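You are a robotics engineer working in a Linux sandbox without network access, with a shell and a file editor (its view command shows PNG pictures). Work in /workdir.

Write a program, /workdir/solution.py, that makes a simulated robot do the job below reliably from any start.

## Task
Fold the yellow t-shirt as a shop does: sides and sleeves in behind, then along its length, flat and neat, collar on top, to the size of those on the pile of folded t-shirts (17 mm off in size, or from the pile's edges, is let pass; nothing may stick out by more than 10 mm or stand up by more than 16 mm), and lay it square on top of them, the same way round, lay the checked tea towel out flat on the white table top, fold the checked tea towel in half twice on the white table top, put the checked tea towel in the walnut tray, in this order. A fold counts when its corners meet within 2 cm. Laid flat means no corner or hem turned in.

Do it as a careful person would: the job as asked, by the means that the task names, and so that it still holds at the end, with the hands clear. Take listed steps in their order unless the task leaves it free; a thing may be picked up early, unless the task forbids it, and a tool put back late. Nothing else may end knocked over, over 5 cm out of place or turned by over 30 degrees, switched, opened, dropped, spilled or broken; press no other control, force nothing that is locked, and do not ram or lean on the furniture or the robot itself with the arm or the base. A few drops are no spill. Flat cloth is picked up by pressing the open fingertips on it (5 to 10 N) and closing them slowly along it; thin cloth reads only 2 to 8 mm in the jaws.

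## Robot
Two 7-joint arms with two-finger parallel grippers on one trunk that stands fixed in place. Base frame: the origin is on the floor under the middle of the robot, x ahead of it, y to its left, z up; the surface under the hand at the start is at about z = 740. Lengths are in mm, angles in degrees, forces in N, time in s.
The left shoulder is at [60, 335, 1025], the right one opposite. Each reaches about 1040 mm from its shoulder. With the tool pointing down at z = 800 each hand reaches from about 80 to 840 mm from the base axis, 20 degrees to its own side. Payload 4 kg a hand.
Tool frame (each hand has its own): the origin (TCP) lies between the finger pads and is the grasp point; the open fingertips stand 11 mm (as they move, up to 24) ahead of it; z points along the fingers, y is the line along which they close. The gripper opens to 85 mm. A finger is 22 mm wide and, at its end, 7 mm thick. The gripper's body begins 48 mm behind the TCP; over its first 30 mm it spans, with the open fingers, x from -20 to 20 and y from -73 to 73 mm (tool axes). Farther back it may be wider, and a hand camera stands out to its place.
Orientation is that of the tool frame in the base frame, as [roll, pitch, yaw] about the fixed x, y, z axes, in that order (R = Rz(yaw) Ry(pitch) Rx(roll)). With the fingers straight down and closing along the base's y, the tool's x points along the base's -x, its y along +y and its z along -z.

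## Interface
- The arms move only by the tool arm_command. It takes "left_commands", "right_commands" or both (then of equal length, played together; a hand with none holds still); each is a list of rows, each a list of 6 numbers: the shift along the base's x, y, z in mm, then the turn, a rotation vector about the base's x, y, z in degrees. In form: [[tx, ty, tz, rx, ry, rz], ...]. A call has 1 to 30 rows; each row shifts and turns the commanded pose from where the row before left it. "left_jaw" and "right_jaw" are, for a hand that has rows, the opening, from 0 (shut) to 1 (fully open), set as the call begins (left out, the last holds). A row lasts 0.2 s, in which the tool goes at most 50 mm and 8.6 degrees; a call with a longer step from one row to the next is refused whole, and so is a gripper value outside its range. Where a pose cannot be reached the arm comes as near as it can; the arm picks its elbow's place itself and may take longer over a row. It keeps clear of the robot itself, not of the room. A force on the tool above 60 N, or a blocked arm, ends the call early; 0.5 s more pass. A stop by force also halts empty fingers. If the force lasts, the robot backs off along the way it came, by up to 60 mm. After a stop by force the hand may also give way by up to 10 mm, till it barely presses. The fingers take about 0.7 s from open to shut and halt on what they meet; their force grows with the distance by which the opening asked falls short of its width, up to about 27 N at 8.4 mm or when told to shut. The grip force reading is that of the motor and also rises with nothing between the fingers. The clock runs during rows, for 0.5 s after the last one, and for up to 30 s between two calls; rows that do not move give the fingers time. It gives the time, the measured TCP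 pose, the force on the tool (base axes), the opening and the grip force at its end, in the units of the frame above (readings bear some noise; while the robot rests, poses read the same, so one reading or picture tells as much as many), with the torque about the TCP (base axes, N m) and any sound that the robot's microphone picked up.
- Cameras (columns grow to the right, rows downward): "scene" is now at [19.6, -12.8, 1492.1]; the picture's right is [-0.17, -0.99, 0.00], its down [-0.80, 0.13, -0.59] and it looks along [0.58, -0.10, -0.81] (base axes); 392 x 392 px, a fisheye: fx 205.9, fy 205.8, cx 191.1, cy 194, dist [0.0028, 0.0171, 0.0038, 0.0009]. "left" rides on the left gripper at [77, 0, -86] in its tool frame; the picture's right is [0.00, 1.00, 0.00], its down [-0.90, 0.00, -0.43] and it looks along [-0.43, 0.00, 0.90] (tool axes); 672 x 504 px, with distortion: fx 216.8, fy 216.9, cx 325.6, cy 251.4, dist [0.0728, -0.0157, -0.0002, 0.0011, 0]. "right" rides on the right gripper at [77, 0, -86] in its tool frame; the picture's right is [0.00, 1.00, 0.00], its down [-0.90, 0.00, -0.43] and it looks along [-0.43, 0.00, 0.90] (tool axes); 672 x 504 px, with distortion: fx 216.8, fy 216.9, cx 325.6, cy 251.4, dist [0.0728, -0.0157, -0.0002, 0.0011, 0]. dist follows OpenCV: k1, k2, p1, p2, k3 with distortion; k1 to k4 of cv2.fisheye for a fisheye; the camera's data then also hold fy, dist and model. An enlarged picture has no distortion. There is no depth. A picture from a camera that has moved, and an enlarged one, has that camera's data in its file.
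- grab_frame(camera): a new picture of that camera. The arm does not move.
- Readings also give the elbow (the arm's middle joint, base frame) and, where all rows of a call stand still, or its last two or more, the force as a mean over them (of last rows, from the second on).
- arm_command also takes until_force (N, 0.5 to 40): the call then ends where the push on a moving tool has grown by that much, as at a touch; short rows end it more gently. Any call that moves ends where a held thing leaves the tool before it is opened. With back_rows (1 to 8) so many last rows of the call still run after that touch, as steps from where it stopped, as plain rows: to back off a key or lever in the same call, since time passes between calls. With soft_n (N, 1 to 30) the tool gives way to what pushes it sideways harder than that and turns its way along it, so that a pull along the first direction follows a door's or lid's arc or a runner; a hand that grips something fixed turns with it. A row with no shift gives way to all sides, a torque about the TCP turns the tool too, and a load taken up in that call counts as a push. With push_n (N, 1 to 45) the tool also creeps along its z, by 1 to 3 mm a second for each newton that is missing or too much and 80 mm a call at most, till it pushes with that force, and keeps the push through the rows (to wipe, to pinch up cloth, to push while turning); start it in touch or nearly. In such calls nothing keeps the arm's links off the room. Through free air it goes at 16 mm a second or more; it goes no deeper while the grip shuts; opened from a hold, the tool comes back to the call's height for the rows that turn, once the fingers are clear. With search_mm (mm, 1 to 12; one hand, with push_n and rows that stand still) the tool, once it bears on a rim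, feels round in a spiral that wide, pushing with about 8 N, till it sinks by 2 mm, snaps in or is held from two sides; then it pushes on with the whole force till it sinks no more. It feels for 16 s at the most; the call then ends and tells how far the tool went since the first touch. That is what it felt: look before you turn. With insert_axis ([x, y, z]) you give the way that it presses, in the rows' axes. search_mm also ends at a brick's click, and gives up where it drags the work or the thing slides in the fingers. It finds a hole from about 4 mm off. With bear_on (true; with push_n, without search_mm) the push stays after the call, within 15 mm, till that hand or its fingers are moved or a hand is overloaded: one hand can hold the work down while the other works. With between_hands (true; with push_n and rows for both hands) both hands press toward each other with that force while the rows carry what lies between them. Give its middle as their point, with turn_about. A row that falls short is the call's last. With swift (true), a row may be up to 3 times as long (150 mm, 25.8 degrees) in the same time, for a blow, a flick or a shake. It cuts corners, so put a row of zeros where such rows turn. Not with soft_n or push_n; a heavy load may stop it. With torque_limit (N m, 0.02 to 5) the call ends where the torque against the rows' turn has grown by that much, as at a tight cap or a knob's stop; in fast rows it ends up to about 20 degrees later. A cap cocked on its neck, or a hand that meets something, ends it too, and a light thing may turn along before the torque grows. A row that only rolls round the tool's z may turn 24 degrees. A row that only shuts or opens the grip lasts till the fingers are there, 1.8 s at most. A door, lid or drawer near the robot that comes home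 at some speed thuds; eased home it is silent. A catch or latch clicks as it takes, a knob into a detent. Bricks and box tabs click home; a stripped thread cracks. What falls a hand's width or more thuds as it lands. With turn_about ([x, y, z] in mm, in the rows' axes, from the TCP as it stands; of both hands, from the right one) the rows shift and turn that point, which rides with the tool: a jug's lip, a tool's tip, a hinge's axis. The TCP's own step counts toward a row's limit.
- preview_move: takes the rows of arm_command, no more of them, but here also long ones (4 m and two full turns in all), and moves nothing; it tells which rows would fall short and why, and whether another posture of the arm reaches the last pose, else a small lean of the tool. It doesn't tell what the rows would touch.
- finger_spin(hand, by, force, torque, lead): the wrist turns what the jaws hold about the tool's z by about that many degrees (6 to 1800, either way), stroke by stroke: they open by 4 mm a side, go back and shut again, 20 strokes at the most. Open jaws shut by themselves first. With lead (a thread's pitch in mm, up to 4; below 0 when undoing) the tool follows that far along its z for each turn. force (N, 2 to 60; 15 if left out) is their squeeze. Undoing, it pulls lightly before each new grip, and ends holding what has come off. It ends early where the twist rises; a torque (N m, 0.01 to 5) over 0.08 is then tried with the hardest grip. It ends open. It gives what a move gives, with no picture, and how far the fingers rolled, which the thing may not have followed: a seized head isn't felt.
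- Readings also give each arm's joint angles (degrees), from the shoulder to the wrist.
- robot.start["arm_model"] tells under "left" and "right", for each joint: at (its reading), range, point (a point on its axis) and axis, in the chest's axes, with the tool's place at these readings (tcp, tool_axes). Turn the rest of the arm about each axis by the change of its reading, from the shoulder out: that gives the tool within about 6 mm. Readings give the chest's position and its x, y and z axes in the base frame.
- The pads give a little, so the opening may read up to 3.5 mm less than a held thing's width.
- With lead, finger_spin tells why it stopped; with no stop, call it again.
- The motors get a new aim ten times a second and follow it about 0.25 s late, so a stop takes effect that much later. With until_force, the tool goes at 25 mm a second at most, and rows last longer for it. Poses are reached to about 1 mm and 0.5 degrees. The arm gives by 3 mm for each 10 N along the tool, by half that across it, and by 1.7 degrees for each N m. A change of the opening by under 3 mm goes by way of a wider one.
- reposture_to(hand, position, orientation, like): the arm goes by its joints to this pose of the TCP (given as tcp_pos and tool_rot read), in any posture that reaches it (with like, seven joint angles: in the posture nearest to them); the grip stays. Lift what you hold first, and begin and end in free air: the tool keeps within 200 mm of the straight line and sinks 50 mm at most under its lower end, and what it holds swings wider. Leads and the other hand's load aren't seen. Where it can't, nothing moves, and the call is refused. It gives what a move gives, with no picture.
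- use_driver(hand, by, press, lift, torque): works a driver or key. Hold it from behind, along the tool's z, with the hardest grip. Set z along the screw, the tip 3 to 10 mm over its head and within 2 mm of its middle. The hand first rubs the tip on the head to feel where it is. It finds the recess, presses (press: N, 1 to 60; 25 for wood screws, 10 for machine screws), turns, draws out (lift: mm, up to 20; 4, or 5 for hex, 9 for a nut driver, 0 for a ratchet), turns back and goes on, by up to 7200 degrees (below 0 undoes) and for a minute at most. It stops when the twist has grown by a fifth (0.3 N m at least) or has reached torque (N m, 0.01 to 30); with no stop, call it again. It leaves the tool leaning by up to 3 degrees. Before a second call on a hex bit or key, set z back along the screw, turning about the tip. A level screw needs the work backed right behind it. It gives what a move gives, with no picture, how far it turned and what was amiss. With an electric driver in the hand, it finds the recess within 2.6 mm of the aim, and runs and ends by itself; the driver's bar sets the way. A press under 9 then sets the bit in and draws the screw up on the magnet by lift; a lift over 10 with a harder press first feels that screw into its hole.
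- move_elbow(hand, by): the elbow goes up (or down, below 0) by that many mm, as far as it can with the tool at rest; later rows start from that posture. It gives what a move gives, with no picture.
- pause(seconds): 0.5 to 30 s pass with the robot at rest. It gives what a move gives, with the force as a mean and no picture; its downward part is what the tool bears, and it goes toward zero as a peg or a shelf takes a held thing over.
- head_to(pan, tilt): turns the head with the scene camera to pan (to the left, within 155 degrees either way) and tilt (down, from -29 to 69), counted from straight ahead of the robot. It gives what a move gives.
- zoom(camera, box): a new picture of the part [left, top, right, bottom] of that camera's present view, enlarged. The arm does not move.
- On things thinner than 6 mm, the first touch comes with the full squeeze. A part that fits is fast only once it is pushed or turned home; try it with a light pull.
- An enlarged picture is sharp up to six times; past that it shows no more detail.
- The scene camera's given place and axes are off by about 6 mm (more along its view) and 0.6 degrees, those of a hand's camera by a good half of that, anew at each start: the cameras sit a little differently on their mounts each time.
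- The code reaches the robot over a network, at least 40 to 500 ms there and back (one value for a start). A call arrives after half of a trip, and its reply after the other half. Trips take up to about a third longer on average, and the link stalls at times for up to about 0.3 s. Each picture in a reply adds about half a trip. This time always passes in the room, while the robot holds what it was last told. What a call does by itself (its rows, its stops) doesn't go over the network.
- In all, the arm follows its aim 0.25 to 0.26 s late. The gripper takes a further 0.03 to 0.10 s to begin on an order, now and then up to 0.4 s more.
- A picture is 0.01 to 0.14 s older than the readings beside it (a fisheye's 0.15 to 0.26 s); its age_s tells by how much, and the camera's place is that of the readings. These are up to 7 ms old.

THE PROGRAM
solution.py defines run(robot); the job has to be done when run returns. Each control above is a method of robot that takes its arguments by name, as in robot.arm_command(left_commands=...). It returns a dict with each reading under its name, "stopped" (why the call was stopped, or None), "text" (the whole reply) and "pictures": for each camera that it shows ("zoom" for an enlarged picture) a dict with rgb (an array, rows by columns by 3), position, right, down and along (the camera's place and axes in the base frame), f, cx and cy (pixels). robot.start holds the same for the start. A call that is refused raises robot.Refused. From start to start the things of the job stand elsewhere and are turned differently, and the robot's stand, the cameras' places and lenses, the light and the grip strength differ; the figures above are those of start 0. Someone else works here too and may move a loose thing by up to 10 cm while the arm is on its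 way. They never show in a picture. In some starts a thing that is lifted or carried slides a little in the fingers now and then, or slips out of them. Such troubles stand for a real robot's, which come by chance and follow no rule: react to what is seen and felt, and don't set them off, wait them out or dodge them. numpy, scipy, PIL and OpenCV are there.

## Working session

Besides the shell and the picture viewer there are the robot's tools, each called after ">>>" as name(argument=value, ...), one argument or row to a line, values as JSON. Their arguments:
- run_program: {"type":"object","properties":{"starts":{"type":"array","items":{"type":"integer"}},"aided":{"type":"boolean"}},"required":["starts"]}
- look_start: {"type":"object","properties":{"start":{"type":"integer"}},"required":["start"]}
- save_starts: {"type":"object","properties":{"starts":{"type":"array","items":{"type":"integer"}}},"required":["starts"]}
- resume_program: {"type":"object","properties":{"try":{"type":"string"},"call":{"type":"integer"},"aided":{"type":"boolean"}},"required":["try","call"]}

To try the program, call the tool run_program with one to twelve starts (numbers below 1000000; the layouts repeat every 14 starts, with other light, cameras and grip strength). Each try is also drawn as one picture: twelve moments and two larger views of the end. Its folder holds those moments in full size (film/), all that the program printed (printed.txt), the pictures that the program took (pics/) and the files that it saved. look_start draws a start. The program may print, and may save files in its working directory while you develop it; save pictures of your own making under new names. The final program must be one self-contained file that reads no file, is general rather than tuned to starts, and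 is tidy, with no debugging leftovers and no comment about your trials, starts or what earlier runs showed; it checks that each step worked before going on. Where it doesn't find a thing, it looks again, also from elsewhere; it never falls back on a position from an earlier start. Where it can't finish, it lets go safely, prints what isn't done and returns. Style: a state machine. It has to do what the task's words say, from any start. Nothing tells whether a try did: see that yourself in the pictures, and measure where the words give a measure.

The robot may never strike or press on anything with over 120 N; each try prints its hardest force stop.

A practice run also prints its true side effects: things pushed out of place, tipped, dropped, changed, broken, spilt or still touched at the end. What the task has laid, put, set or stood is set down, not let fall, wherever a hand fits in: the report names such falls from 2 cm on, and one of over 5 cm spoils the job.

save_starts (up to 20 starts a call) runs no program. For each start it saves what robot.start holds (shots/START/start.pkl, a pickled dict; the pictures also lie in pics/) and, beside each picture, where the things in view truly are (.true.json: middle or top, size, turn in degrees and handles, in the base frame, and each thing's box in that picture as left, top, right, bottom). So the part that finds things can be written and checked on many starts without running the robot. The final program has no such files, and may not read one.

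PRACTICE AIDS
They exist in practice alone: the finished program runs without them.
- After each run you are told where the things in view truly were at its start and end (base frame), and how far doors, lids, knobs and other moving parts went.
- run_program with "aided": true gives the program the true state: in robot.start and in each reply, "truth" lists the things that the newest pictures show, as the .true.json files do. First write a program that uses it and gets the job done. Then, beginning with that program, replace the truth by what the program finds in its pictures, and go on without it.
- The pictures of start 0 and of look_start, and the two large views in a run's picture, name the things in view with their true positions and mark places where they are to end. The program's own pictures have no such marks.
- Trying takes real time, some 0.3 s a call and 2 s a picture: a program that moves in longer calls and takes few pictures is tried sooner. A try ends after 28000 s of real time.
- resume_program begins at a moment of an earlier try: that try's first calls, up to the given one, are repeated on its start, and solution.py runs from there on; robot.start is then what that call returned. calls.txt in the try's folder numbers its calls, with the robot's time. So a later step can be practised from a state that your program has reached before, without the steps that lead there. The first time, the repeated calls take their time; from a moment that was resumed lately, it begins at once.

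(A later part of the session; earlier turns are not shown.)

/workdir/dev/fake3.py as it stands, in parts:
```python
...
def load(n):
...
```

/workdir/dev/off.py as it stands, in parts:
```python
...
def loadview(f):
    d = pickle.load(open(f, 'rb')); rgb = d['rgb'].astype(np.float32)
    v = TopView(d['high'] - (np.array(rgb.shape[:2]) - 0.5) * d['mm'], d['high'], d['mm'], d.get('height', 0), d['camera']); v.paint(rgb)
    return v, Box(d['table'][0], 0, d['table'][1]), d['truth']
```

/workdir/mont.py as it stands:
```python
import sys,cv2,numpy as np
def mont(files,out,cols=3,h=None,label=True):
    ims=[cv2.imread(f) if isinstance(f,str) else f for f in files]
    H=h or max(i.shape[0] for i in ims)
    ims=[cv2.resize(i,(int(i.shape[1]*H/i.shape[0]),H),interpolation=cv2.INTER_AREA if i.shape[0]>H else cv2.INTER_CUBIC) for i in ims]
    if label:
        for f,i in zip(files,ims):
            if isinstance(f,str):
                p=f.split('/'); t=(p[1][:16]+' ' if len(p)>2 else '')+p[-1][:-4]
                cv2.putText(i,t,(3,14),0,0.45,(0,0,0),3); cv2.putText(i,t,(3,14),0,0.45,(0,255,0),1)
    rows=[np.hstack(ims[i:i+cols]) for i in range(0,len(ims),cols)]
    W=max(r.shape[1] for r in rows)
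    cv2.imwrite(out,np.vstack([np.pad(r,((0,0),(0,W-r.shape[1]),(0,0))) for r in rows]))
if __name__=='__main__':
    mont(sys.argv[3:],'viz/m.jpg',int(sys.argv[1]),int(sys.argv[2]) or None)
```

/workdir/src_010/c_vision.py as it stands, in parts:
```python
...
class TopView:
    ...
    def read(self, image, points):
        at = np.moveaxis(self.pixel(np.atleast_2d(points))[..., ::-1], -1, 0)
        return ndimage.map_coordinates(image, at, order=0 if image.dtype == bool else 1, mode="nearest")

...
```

View /workdir/viz/m.jpg

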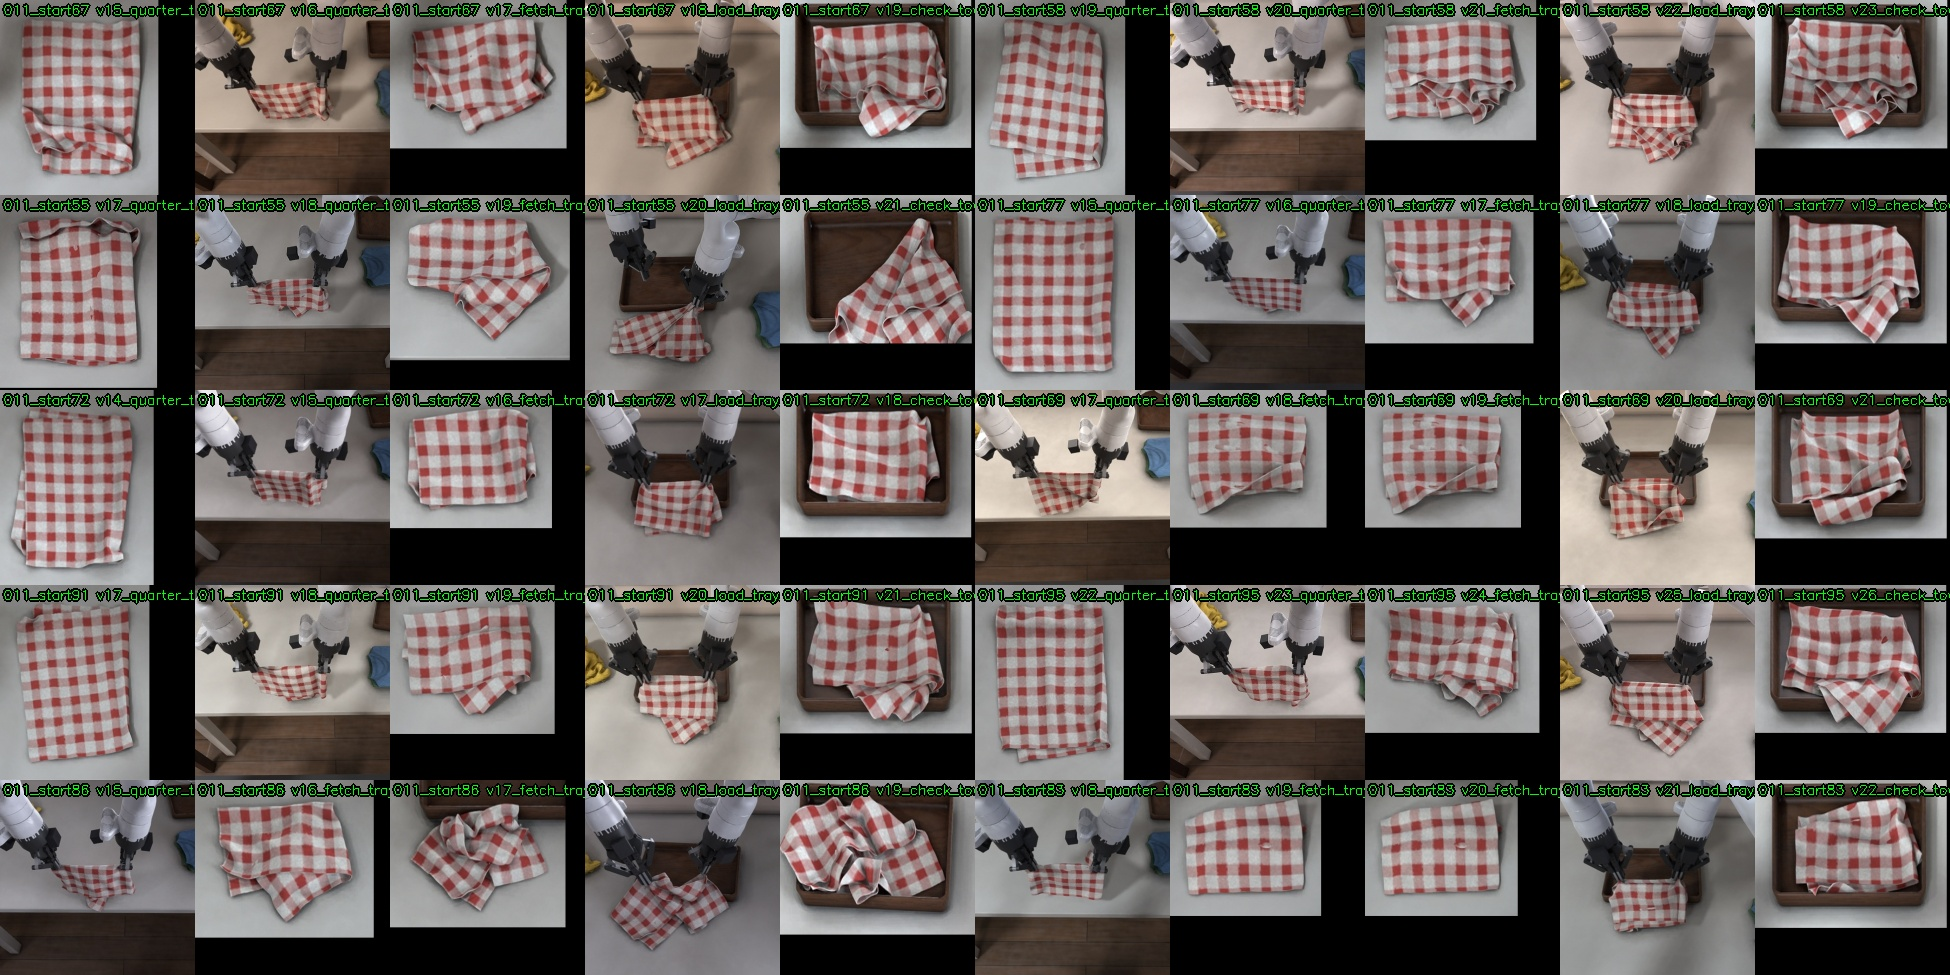

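```bash
cd /workdir
grep "preview" runs/010_start50/log.txt | tail -10 | cut -c1-330; echo; grep preview runs/011_start81/log.txt | tail -3 | cut -c1-330; grep -B8 "SETBACK halve_towel a hand" runs/011_start95/log.txt | cut -c1-400 | tail -7; python3 - <<'E'
import pickle,glob,numpy as np
d=pickle.load(open('shots/0/start.pkl','rb'))['arm_model']
for h in ('left','right'): print(h,{k:(v if k!='joints' else [(j['range']) for j in v]) for k,v in d[h].items()} if isinstance(d[h],dict) else d[h])
exec(open('dev/off.py').read())
for f in sorted(glob.glob('runs/01[01]_start*/v*.pkl')):
    if not re.search('check_shirt|fetch_tray|81/v08',f): continue
    v,t,T=loadview(f); m=(v.points[...,0]<330)&(v.value>0.02)&(v.yellowness<0.6)
    if m.sum()>800: print(f[5:20],'edge',round(t.origin[0]-345,1),np.round([np.percentile(a[m],[50,90]) for a in (v.value,v.warmth,v.yellowness)],2).tolist())
E
```

```text
16 preview_move real 0.4 (37) every row is in reach
26 preview_move real 0.7 (57) every row is in reach
37 preview_move real 0.3 (79) every row is in reach
48 preview_move real 0.4 (129) every row is in reach
60 preview_move real 0.6 (257) every row is in reach
77 preview_move real 0.7 (515) every row is in reach
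96 preview_move real 0.4 (758) every row is in reach
105 preview_move real 0.8 (813) every row is in reach
122 preview_move real 0.9 (976) every row is in reach
141 preview_move real 0.4 (1181) every row is in reach

198 preview_move real 0.8 (908) every row is in reach
214 preview_move real 1.0 (999) every row is in reach
218 preview_move real 1.3 (1046) every row is in reach
      l [463.4, 9.9, 778.6] F[0.0, -0.4, 0.0] w30.4 g0 q[50, 57, -4, 73, 27, 71, -66]
      r [669.5, 9.4, 773.0] F[0.5, 0.4, -0.6] w30.2 g0 q[17, 68, -1, 47, -30, 67, -4]
278 arm_command real 6.0 (1215) sim 548.2 rows 4  
      l [464.9, -10.9, 874.0] F[-0.4, 0.9, -1.1] w30.4 g0 q[75, 59, 52, 67, -17, 81, -32]
      r [668.8, -8.8, 875.7] F[-1.1, 0.8, -1.4] w30.2 g0 q[15, 61, 0, 45, -29, 76, -8]
     !! left hand out of reach, approached as far as the arm can: row 4 (row 4: the arm would meet the other arm; short by 6.0 mm and 0.0 degrees)
SETBACK halve_towel a hand fell short of its path
left {'at': [3.82, 12.44, 25.64, 83.02, -5.37, 85.75, -158.3], 'range': [[-175.0, 175.0], [-126.0, 126.0], [-175.0, 175.0], [2.0, 145.0], [-175.0, 175.0], [-117.0, 117.0], [-175.0, 175.0]], 'point': [[60.0, 330.0, -128.4], [60.4, 335.4, 0.0], [106.0, 338.7, 205.4], [153.5, 329.8, 410.3], [349.0, 400.7, 394.2], [447.2, 439.6, 386.4], [447.3, 439.4, 218.9]], 'axis': [[0.0, 0.0, -1.0], [0.0666, 0.9978, 0.0], [0.215, -0.0143, 0.9765], [-0.3616, 0.9277, 0.0932], [0.9266, 0.3687, -0.0742], [-0.3697, 0.9292, -0.0001], [0.0, -0.0001, -1.0]], 'slides': [False, False, False, False, False, False, False], 'tcp': [447.3, 439.4, 76.9], 'tool_axes': [[-1.0, 0.0001, 0.0], [0.0001, 1.0, -0.0001], [0.0, -0.0001, -1.0]]}
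right {'at': [17.31, 22.97, -22.35, 77.94, 8.65, 80.75, 140.56], 'range': [[-175.0, 175.0], [-126.0, 126.0], [-175.0, 175.0], [2.0, 145.0], [-175.0, 175.0], [-117.0, 117.0], [-175.0, 175.0]], 'point': [[60.0, -330.0, -128.4], [61.6, -335.1, 0.0], [141.9, -316.8, 193.7], [216.3, -287.4, 388.4], [371.3, -151.8, 355.8], [452.0, -85.2, 338.8], [451.9, -85.1, 171.4]], 'axis': [[0.0, 0.0, 1.0], [-0.2975, 0.9547, 0.0], [-0.3725, -0.1161, -0.9207], [-0.6094, 0.7788, 0.1484], [-0.7623, -0.627, 0.1606], [-0.6353, 0.7723, 0.0], [-0.0001, -0.0001, 1.0]], 'slides': [False, False, False, False, False, False, False], 'tcp': [451.9, -85.0, 29.3], 'tool_axes': [[-1.0, 0.0, -0.0001], [0.0, 1.0, 0.0001], [0.0001, 0.0001, -1.0]]}
010_start43/v28 edge 352.0 [[0.39, 0.42], [0.25, 0.26], [0.22, 0.24]]
010_start53/v10 edge 352.0 [[0.31, 0.39], [0.23, 0.25], [0.19, 0.23]]
011_start81/v08 edge 352.0 [[0.38, 0.44], [0.27, 0.29], [0.25, 0.29]]
```

```bash
cd /workdir; ls; wc -l src/*.py dev/*.py; cat build.sh
```

```text
build.sh
dev
log.txt
mont.py
pics
runs
shots
solution.py
src
src_009
src_010
start0
viz
   112 src/a_geometry.py
   337 src/b_motion.py
   271 src/c_vision.py
   152 src/d_towel_vision.py
    79 src/e_shirt_vision.py
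   373 src/f_handling.py
   447 src/g_job.py
    47 dev/common.py
    61 dev/e1.py
   104 dev/e2.py
    81 dev/e3.py
    95 dev/e4.py
    26 dev/e5.py
    72 dev/e6.py
    26 dev/e7.py
    65 dev/e8.py
    30 dev/fake.py
    22 dev/fake2.py
    39 dev/fake3.py
    56 dev/fake4.py
    23 dev/fake5.py
    25 dev/grips.py
    46 dev/harness.py
    76 dev/lib0.py
    24 dev/off.py
    23 dev/t1.py
     9 dev/t2.py
    19 dev/t3.py
    11 dev/t4.py
    11 dev/t5.py
    26 dev/t6.py
    22 dev/t7.py
    12 dev/t8.py
    15 dev/w.py
  2837 total
#!/bin/bash
cd /workdir
if [ "$1" = final ]; then cat src/*.py > solution.py; else cat src/*.py dev/harness.py "$@" > solution.py; fi
python3 -c "import solution" && wc -l solution.py; date
```

```bash
cd /workdir; cat src/a_geometry.py src/b_motion.py
```

```text
"""Fold a crumpled t-shirt onto its pile; spread a tea towel, fold it and put it in a tray."""
import contextlib
import itertools
from collections import Counter

import cv2
import numpy as np
from scipy import ndimage, optimize
from scipy.spatial import cKDTree
from scipy.spatial.transform import Rotation

HANDS = ("left", "right")
SIDE = {"left": 1.0, "right": -1.0}
TABLE_DEPTH = 690.0
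CHECK = 21.0
TOWEL_SIZE = np.array([436.0, 294.0])
TRAY_HEIGHT, TRAY_FLOOR = 30.0, 6.0


class Setback(Exception):
    """A step did not work; the state machine lets go, looks again and retries."""


class OutOfReach(Setback):
    """A move was not begun, because the hands cannot make it."""


# ---------------------------------------------------------------- plane geometry

def norm(v):
    return np.linalg.norm(v, axis=-1)


def unit(v):
    v = np.asarray(v, float)
    return v / (norm(v)[..., None] + 1e-9)


def ray(degrees):
    a = np.radians(degrees)
    return np.stack([np.cos(a), np.sin(a)], axis=-1)


def heading(v):
    v = np.asarray(v, float)
    return np.degrees(np.arctan2(v[..., 1], v[..., 0]))


def wrap(degrees, period=360.0):
    return (degrees + period / 2) % period - period / 2


def left_of(v):
    return np.stack([-v[..., 1], v[..., 0]], axis=-1)


class Frame:
    """A place and a heading on the table."""

    def __init__(self, origin, angle):
        self.origin = np.array(origin[:2], float)
        self.angle = float(angle)
        self.axes = np.array([ray(self.angle), ray(self.angle + 90)])

    def world(self, points):
        return self.origin + np.asarray(points, float) @ self.axes

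    def local(self, points):
        return (np.asarray(points, float) - self.origin) @ self.axes.T

    def moved(self, along, aside=0.0, turn=0.0):
        return Frame(self.world([along, aside]), self.angle + turn)

    def toward(self, other, part):
        return Frame(self.origin + part * (other.origin - self.origin),
                     self.angle + part * wrap(other.angle - self.angle))


class Box(Frame):
    """A rectangle on the table; size[0] runs along its heading."""

    def __init__(self, origin, angle, size):
        super().__init__(origin, angle)
        self.size = np.array(size, float)

    def corners(self, margin=0.0):
        signs = np.array([[1, 1], [-1, 1], [-1, -1], [1, -1]])
        return self.world(signs * (self.size / 2 + margin))

    def beyond(self, points):
        """How far points lie outside the rectangle (negative inside)."""
        return (np.abs(self.local(points)) - self.size / 2).max(axis=-1)


def steered(start, goal, count=8):
    """Frames from one to another, each of which moves along its heading, forward or backward."""
    pull = norm(goal.origin - start.origin) / 3 * np.sign(start.local(goal.origin)[0])
    a, b, c, d = start.origin, start.world([pull, 0]), goal.world([-pull, 0]), goal.origin
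    t = np.linspace(0, 1, count + 1)[:, None]
    places = (1 - t) ** 3 * a + 3 * t * (1 - t) * ((1 - t) * b + t * c) + t ** 3 * d
    ways = (1 - t) ** 2 * (b - a) + 2 * t * (1 - t) * (c - b) + t ** 2 * (d - c)
    return [Frame(place, start.angle + wrap(heading(way * pull) - start.angle)) for place, way in zip(places, ways)]


def resample(polygon, step):
    """Evenly spaced points round a closed polygon."""
    loop = np.vstack([polygon, polygon[:1]])
    arc = np.r_[0, np.cumsum(norm(np.diff(loop, axis=0)))]
    at = np.linspace(0, arc[-1], max(8, round(arc[-1] / step)), endpoint=False)
    return np.c_[np.interp(at, arc, loop[:, 0]), np.interp(at, arc, loop[:, 1])]


# ---------------------------------------------------------------- arms
# A hand pose is [x, y, height, yaw, lean_x, lean_y]: the middle of the shut fingertips,
# their lowest point's height over the table, the heading of the camera's side, and the
# angle by which the fingers lean from straight down toward x and y.

SHOULDER = {hand: np.array([60.0, 335.0 * SIDE[hand], 1025.0]) for hand in HANDS}
UPPER_ARM, FOREARM, WRIST_TO_TIP, TCP_TO_TIP = 421.0, 314.0, 334.0, 24.0
MIN_STRETCH, MAX_STRETCH, MAX_WRIST_BEND = 300.0, 712.0, 108.0
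MAX_LEAN, MAX_LEAN_BACK = 50.0, 35.0
FULL_OPENING = 85.0
ROW_MM, ROW_DEG = 49.0, 8.4
EMPTY_JAWS, FIRM_GRIP = 0.9, 14.0
ARM_GAP = 14.0
HAND_SPHERES = np.array([[0, 0, -15, 22], [0, 35, -75, 35], [0, -35, -75, 35], [0, 0, -140, 45], [0, 0, -200, 48],
                         [0, 0, -265, 50], [80, 0, -115, 32], [60, 0, -190, 45], [-40, 0, -105, 28]])
SPHERE_RADII = np.r_[HAND_SPHERES[:, 3], [58] * 7]


def pose(xy, height, yaw, lean=(0.0, 0.0)):
    return np.array([xy[0], xy[1], height, yaw, lean[0], lean[1]], float)


def raised(p, by):
    return p + [0, 0, by, 0, 0, 0]


def pointing(lean):
    """Direction of the fingers for a lean."""
    a = np.radians(norm(lean))[..., None]
    return np.concatenate([unit(lean) * np.sin(a), -np.cos(a)], axis=-1)


def lean_rotation(lean):
    return Rotation.from_rotvec([lean[1], -lean[0], 0], degrees=True)


def tool_rotation(p):
    return lean_rotation(p[4:]) * Rotation.from_euler("xyz", [180, 0, p[3]], degrees=True)


def finger_dip(axes, opening=0.0):
    """How far the lowest corner of a finger lies under the middle of the shut tips."""
    return 11 * abs(axes[2, 0]) + (opening / 2 + 7) * abs(axes[2, 1])


def finger_retreat(opening):
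    """How far the fingertips draw back as the jaws open."""
    return max(0.0, 56.5 - np.sqrt(57.15 ** 2 - (opening / 2 - 5) ** 2))


class Arms:
    """Moves the fingertips of both hands along paths of hand poses."""

    def __init__(self, robot):
        self.robot = robot
        self.reading = robot.start
        self.table_z = 740.0
        self.at = {hand: np.zeros(6) for hand in HANDS}
        self.jaws = dict.fromkeys(HANDS, FULL_OPENING)
        self.sync()

    # -- readings

    def call(self, name, **arguments):
        try:
            reply = getattr(self.robot, name)(**arguments)
        except self.robot.Refused as refusal:
            raise Setback(f"{name} was refused: {refusal}") from refusal
        if "left_tcp_pos" in reply:
            self.reading = reply
        return reply

    def measured(self, hand):
        """Middle of the shut fingertips and the tool's rotation, as read."""
        turn = Rotation.from_euler("xyz", self.reading[hand + "_tool_rot"], degrees=True)
        return self.reading[hand + "_tcp_pos"] + turn.apply([0, 0, TCP_TO_TIP]), turn

    def sync(self, hands=HANDS):
        for hand in hands:
            tip, turn = self.measured(hand)
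            axes = turn.as_matrix()
            lean = unit(axes[:2, 2]) * np.degrees(np.arccos(np.clip(-axes[2, 2], -1, 1)))
            yaw = heading((lean_rotation(lean).inv() * turn).apply([1, 0, 0]))
            roll = -SIDE[hand] * self.reading[hand + "_joint angles"][6]
            near = heading(tip - SHOULDER[hand]) + roll
            height = tip[2] - finger_dip(axes) - self.table_z
            self.at[hand] = pose(tip, height, near + wrap(yaw - near), lean)

    def width(self, hand):
        return self.reading[hand + "_gripper_width"]

    def force(self, hand):
        return np.array(self.reading.get(hand + "_mean force", self.reading[hand + "_contact_force"]))

    def holds(self, hand):
        return EMPTY_JAWS < self.width(hand) and self.jaws[hand] == 0

    # -- a rough model of the arm, elbow up

    def posture(self, hand, p, lean):
        """Elbow, wrist and whether the arm reaches, for one or many leans."""
        fingers = pointing(lean)
        wrist = p[:3] + [0, 0, self.table_z] - WRIST_TO_TIP * fingers
        span = norm(wrist - SHOULDER[hand])[..., None]
        out = (wrist - SHOULDER[hand]) / span
        up = unit([0, 0, 1] - out * out[..., 2:])
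        along = np.minimum((span ** 2 + UPPER_ARM ** 2 - FOREARM ** 2) / (2 * span), UPPER_ARM)
        elbow = SHOULDER[hand] + out * along + up * np.sqrt(UPPER_ARM ** 2 - along ** 2)
        bend = (unit(wrist - elbow) * fingers).sum(axis=-1)
        fits = (span[..., 0] <= MAX_STRETCH) & (norm((wrist - SHOULDER[hand])[..., :2]) >= MIN_STRETCH)
        return elbow, wrist, fits & (bend >= np.cos(np.radians(MAX_WRIST_BEND)))

    def within_reach(self, hand, p):
        """The pose, leaning to or from the shoulder as much as the reach needs."""
        extra = np.arange(-70, 95, 0.5)
        leans = p[4:] + extra[:, None] * unit(p[:2] - SHOULDER[hand][:2])
        reaches = self.posture(hand, p, leans)[2]
        return np.r_[p[:4], leans[np.where(reaches, abs(extra), 200 + abs(extra - 60)).argmin()]]

    def spheres(self, hand, p):
        """Centres of the spheres that enclose a hand and its forearm."""
        elbow, wrist, _ = self.posture(hand, p, p[4:])
        on_tool = tool_rotation(p).apply(HAND_SPHERES[:, :3]) + p[:3] + [0, 0, self.table_z]
        return np.vstack([on_tool, np.linspace(wrist, elbow, len(SPHERE_RADII) - len(on_tool))])

    # -- moving

    def tcp(self, p):
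        turn = tool_rotation(p)
        axes = turn.as_matrix()
        return p[:3] + [0, 0, self.table_z + finger_dip(axes)] - TCP_TO_TIP * axes[:, 2], turn

    def row(self, a, b):
        (from_place, from_turn), (to_place, to_turn) = self.tcp(a), self.tcp(b)
        return np.r_[to_place - from_place, (to_turn * from_turn.inv()).as_rotvec(degrees=True)]

    def rows(self, path, hands, scale=1.0):
        """Rows for a path: a list of {hand: pose, "step": mm a row}. Also its last poses."""
        rows = {hand: [] for hand in hands}
        aim = {hand: self.at[hand] for hand in hands}
        now = dict(aim)
        for way in path:
            goal = {hand: way.get(hand, aim[hand]) for hand in hands}
            travel = max(norm(goal[hand][:3] - aim[hand][:3]) for hand in hands)
            count = max(1, int(np.ceil(travel / way.get("step", ROW_MM * scale))))
            for _ in range(6):
                poses = {hand: [now[hand]] + [self.within_reach(hand, p) for p in
                                              np.linspace(aim[hand], goal[hand], count + 1)[1:]]
                         for hand in hands}
                steps = np.array([[self.row(a, b) for a, b in itertools.pairwise(poses[hand])]
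                                  for hand in hands])
                load = np.maximum(norm(steps[..., :3]) / ROW_MM, norm(steps[..., 3:]) / ROW_DEG)
                load = load.max(axis=0) / scale
                if np.median(load) <= 1:
                    break
                count = int(np.ceil(count * np.median(load) * 1.02))
            for hand, of_hand in zip(hands, steps):
                for step, parts in zip(of_hand, np.maximum(1, np.ceil(load)).astype(int)):
                    rows[hand] += [(step / parts).tolist()] * parts
            aim, now = goal, {hand: poses[hand][-1] for hand in hands}
        return rows, now

    def move(self, *path, jaws=None, rest=0, **options):
        """Follow a path, then rest for some rows. jaws: {hand: opening in mm}, set first."""
        jaws = jaws or {}
        self.jaws.update(jaws)
        hands = [hand for hand in HANDS if hand in jaws or any(hand in way for way in path)]
        rows, end = self.rows(path, hands, 2.9 if options.get("swift") else 1.0)
        rows = {hand: rows[hand] + [[0.0] * 6] * rest for hand in hands}
        openings = {hand + "_jaw": float(np.clip(w / FULL_OPENING, 0, 1)) for hand, w in jaws.items()}
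        for first in range(0, len(rows[hands[0]]), 30):
            commands = {hand + "_commands": rows[hand][first:first + 30] for hand in hands}
            reply = self.call("arm_command", **commands, **openings, **options)
            openings = {}
            fell_short = "out of reach" in reply["text"]
            if reply["stopped"] or fell_short:
                self.sync(hands)
                if "until_force" in options and not fell_short:
                    return reply
                if path and "left the tool" in reply["text"] and all(self.jaws[hand] for hand in hands):
                    return self.move(path[-1], rest=1, **options)
                raise Setback(reply["stopped"] or "a hand fell short of its path")
        self.at.update(end)
        if "push_n" in options:
            self.sync(hands)
        return self.reading

    def can_follow(self, path):
        hands = [hand for hand in HANDS if any(hand in way for way in path)]
        coarse = [{hand: way[hand] for hand in hands if hand in way} for way in path]
        for scale in (4, 8, 16):
            rows, _ = self.rows(coarse, hands, scale)
            if len(rows[hands[0]]) <= 30:
                break
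        reply = self.call("preview_move", **{hand + "_commands": rows[hand][:30] for hand in hands})
        return "fall short" not in reply["text"]

    def rest_pose(self, hand):
        return pose([380, 520 * SIDE[hand]], 260, 0)

    def reset_posture(self, hand):
        """Go by the joints to the resting pose, with the wrist in the middle of its range."""
        place, turn = self.tcp(self.rest_pose(hand))
        self.call("reposture_to", hand=hand, position=place.tolist(),
                  orientation=turn.as_euler("xyz", degrees=True).tolist(),
                  like=[-30, 12, 0, 102, 0, 66, 30])
        self.sync([hand])

    def withdraw(self, hands=HANDS):
        """Take the hands up and out of the head camera's view."""
        away = [hand for hand in hands if norm(self.at[hand] - self.rest_pose(hand)) > 8]
        if away:
            self.move({hand: raised(self.at[hand], max(0, 130 - self.at[hand][2])) for hand in away},
                      {hand: self.rest_pose(hand) for hand in away})
        for hand in away:
            elbow = self.posture(hand, self.at[hand], self.at[hand][4:])[0]
            joints = self.reading[hand + "_joint angles"]
            if norm(elbow - self.reading[hand + "_elbow"]) > 70 or abs(joints[2]) > 60 or joints[5] < 0:
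                self.reset_posture(hand)

    def feel_height(self, spot, above):
        """Height of what lies at a spot, felt with the shut fingertips."""
        (hand, track), = self.choose([[pose(spot, above, 0)]], 90).items()
        self.hover({hand: track[0]}, 0, 40)
        self.move({hand: track[0]}, rest=1)
        self.move({hand: raised(track[0], -above), "step": 3}, until_force=3)
        height = self.at[hand][2]
        self.move({hand: raised(track[0], 40)})
        return height

    # -- choosing hands and wrist angles

    def variants(self, hand, track, slack):
        """(cost, track, spheres) for the ways a hand can pinch at track[0] and follow the rest."""
        found = []
        tilts = np.arange(-MAX_LEAN_BACK, MAX_LEAN + 1)
        for twist, half_turns in itertools.product({0, slack / 2, -slack / 2, slack, -slack}, range(-3, 4)):
            turned = np.array(track) + [0, 0, 0, twist + 180 * half_turns, 0, 0]
            roll = np.abs(turned[:, 3] - heading(turned[:, :2] - SHOULDER[hand][:2])).max()
            camera = ray(turned[:, 3])
            possible = tilts[self.posture(hand, turned[0], tilts[:, None] * camera[0])[2]]
            for extra in (0, 15, -15, 30) if roll <= 160 and len(possible) else ():
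                forward = (turned[:, 4:] * camera).sum(axis=1)
                wanted = np.clip(forward + extra, -MAX_LEAN_BACK, MAX_LEAN)
                tilted = turned.copy()
                tilted[:, 4:] += (wanted - forward)[:, None] * camera
                tilted[0, 4:] = possible[np.abs(possible - wanted[0]).argmin()] * camera[0]
                forced = [norm(self.within_reach(hand, tilted[i]) - turned[i]) for i in (0, -1)]
                cost = 0.5 * abs(twist) + forced[0] + 0.7 * forced[1] + 0.05 * roll + max(0, roll - 125)
                found.append((cost + 0.1 * abs(extra), tilted))
        return [(cost, track, np.array([self.spheres(hand, self.within_reach(hand, p)) for p in track]))
                for cost, track in sorted(found, key=lambda variant: variant[0])[:20]]

    def plans(self, tracks, slack=20.0, orders=None):
        """(cost, {hand: track}) for one or two equally long tracks, cheapest first."""
        found = []
        for order in orders or itertools.permutations(HANDS, len(tracks)):
            options = [self.variants(hand, track, slack) for hand, track in zip(order, tracks)]
            for choice in itertools.product(*options):
                costs, chosen, spheres = zip(*choice)
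                gap = np.inf
                if len(choice) == 2:
                    apart = norm(spheres[0][:, :, None] - spheres[1][:, None])
                    gap = (apart - SPHERE_RADII[:, None] - SPHERE_RADII).min()
                if gap >= ARM_GAP:
                    found.append((sum(costs) + 0.5 * max(0, 50 - gap), dict(zip(order, chosen))))
        return sorted(found, key=lambda plan: plan[0])

    def first_workable(self, plans):
        """The cheapest of the (cost, plan) that the robot says it can follow."""
        ranked = sorted(plans, key=lambda plan: plan[0])
        for _, plan in (ranked[rank] for rank in (0, 1, 2, 4, 7, 12, 20, 35, 60, 100) if rank < len(ranked)):
            if self.can_follow([{hand: raised(plan[hand][0], 110) for hand in plan}] + as_path(plan)):
                return plan
        raise OutOfReach("no way to reach that")

    def choose(self, tracks, slack=20.0):
        return self.first_workable(self.plans(tracks, slack))

    # -- cloth

    def hover(self, poses, opening, height=110.0):
        self.move({hand: raised(p, height) for hand, p in poses.items()}, jaws=dict.fromkeys(poses, opening))

    def pinch(self, poses, opening=36.0, press=7.0):
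        """Press the open fingertips on the cloth and shut them along it; an empty hand tries wider."""
        for wider in (0, 8, 16):
            drop = finger_retreat(opening + wider)
            self.move({hand: raised(p, 14 - drop) for hand, p in poses.items()},
                      {hand: raised(p, 2 - drop) for hand, p in poses.items()})
            for _ in range(4):
                self.move({hand: self.at[hand] for hand in poses}, rest=2, push_n=press)
                if min(self.force(hand)[2] for hand in poses) > 0.4 * press:
                    break
            self.shut(poses, press)
            poses = {hand: p for hand, p in poses.items() if not self.holds(hand)}
            if not poses:
                return
            self.move({hand: raised(p, 16) for hand, p in poses.items()},
                      jaws=dict.fromkeys(poses, opening + wider + 8), rest=1)
        self.check_hold(poses)

    def shut(self, hands, press):
        self.move(jaws=dict.fromkeys(hands, 0), rest=1, push_n=press)
        for _ in range(2):
            weak = [hand for hand in hands if self.reading[hand + "_finger_force"] < FIRM_GRIP]
            for opening in (3.2, 0) if weak else ():
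                self.move(jaws=dict.fromkeys(weak, opening), rest=1)

    def stroke(self, ways, press):
        """Press the fingertips lightly on what lies under them, slide them by ways[hand] and lift them."""
        here = {hand: self.at[hand] for hand in ways}
        self.move(here, here, here, {**{hand: here[hand] + pose(way, 0, 0) for hand, way in ways.items()}, "step": 10},
                  push_n=press)
        self.move({hand: raised(self.at[hand], 90) for hand in ways})

    def check_hold(self, hands):
        for hand in hands:
            if not self.holds(hand):
                raise Setback(f"the {hand} hand is empty")

    def let_go(self, hands, opening=30.0, away=None, rise=12.0):
        """Open the jaws and draw the fingers out, shifting by away[hand] on the way up."""
        away = away or {}
        axes = {hand: tool_rotation(self.at[hand]).as_matrix() for hand in hands}
        self.move({hand: raised(self.at[hand], finger_dip(axes[hand], opening) - finger_dip(axes[hand]))
                   for hand in hands}, jaws=dict.fromkeys(hands, opening), rest=1)
        out = {hand: self.at[hand] + pose(away.get(hand, (0, 0)), rise, 0) for hand in hands}
        self.move({**out, "step": 20}, {hand: raised(p, 80) for hand, p in out.items()})


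def as_path(plan, first=0, last=None, **extra):
    """The waypoints of a plan as a path."""
    count = len(next(iter(plan.values())))
    return [{**{hand: track[i] for hand, track in plan.items()}, **extra} for i in range(count)[first:last]]
```

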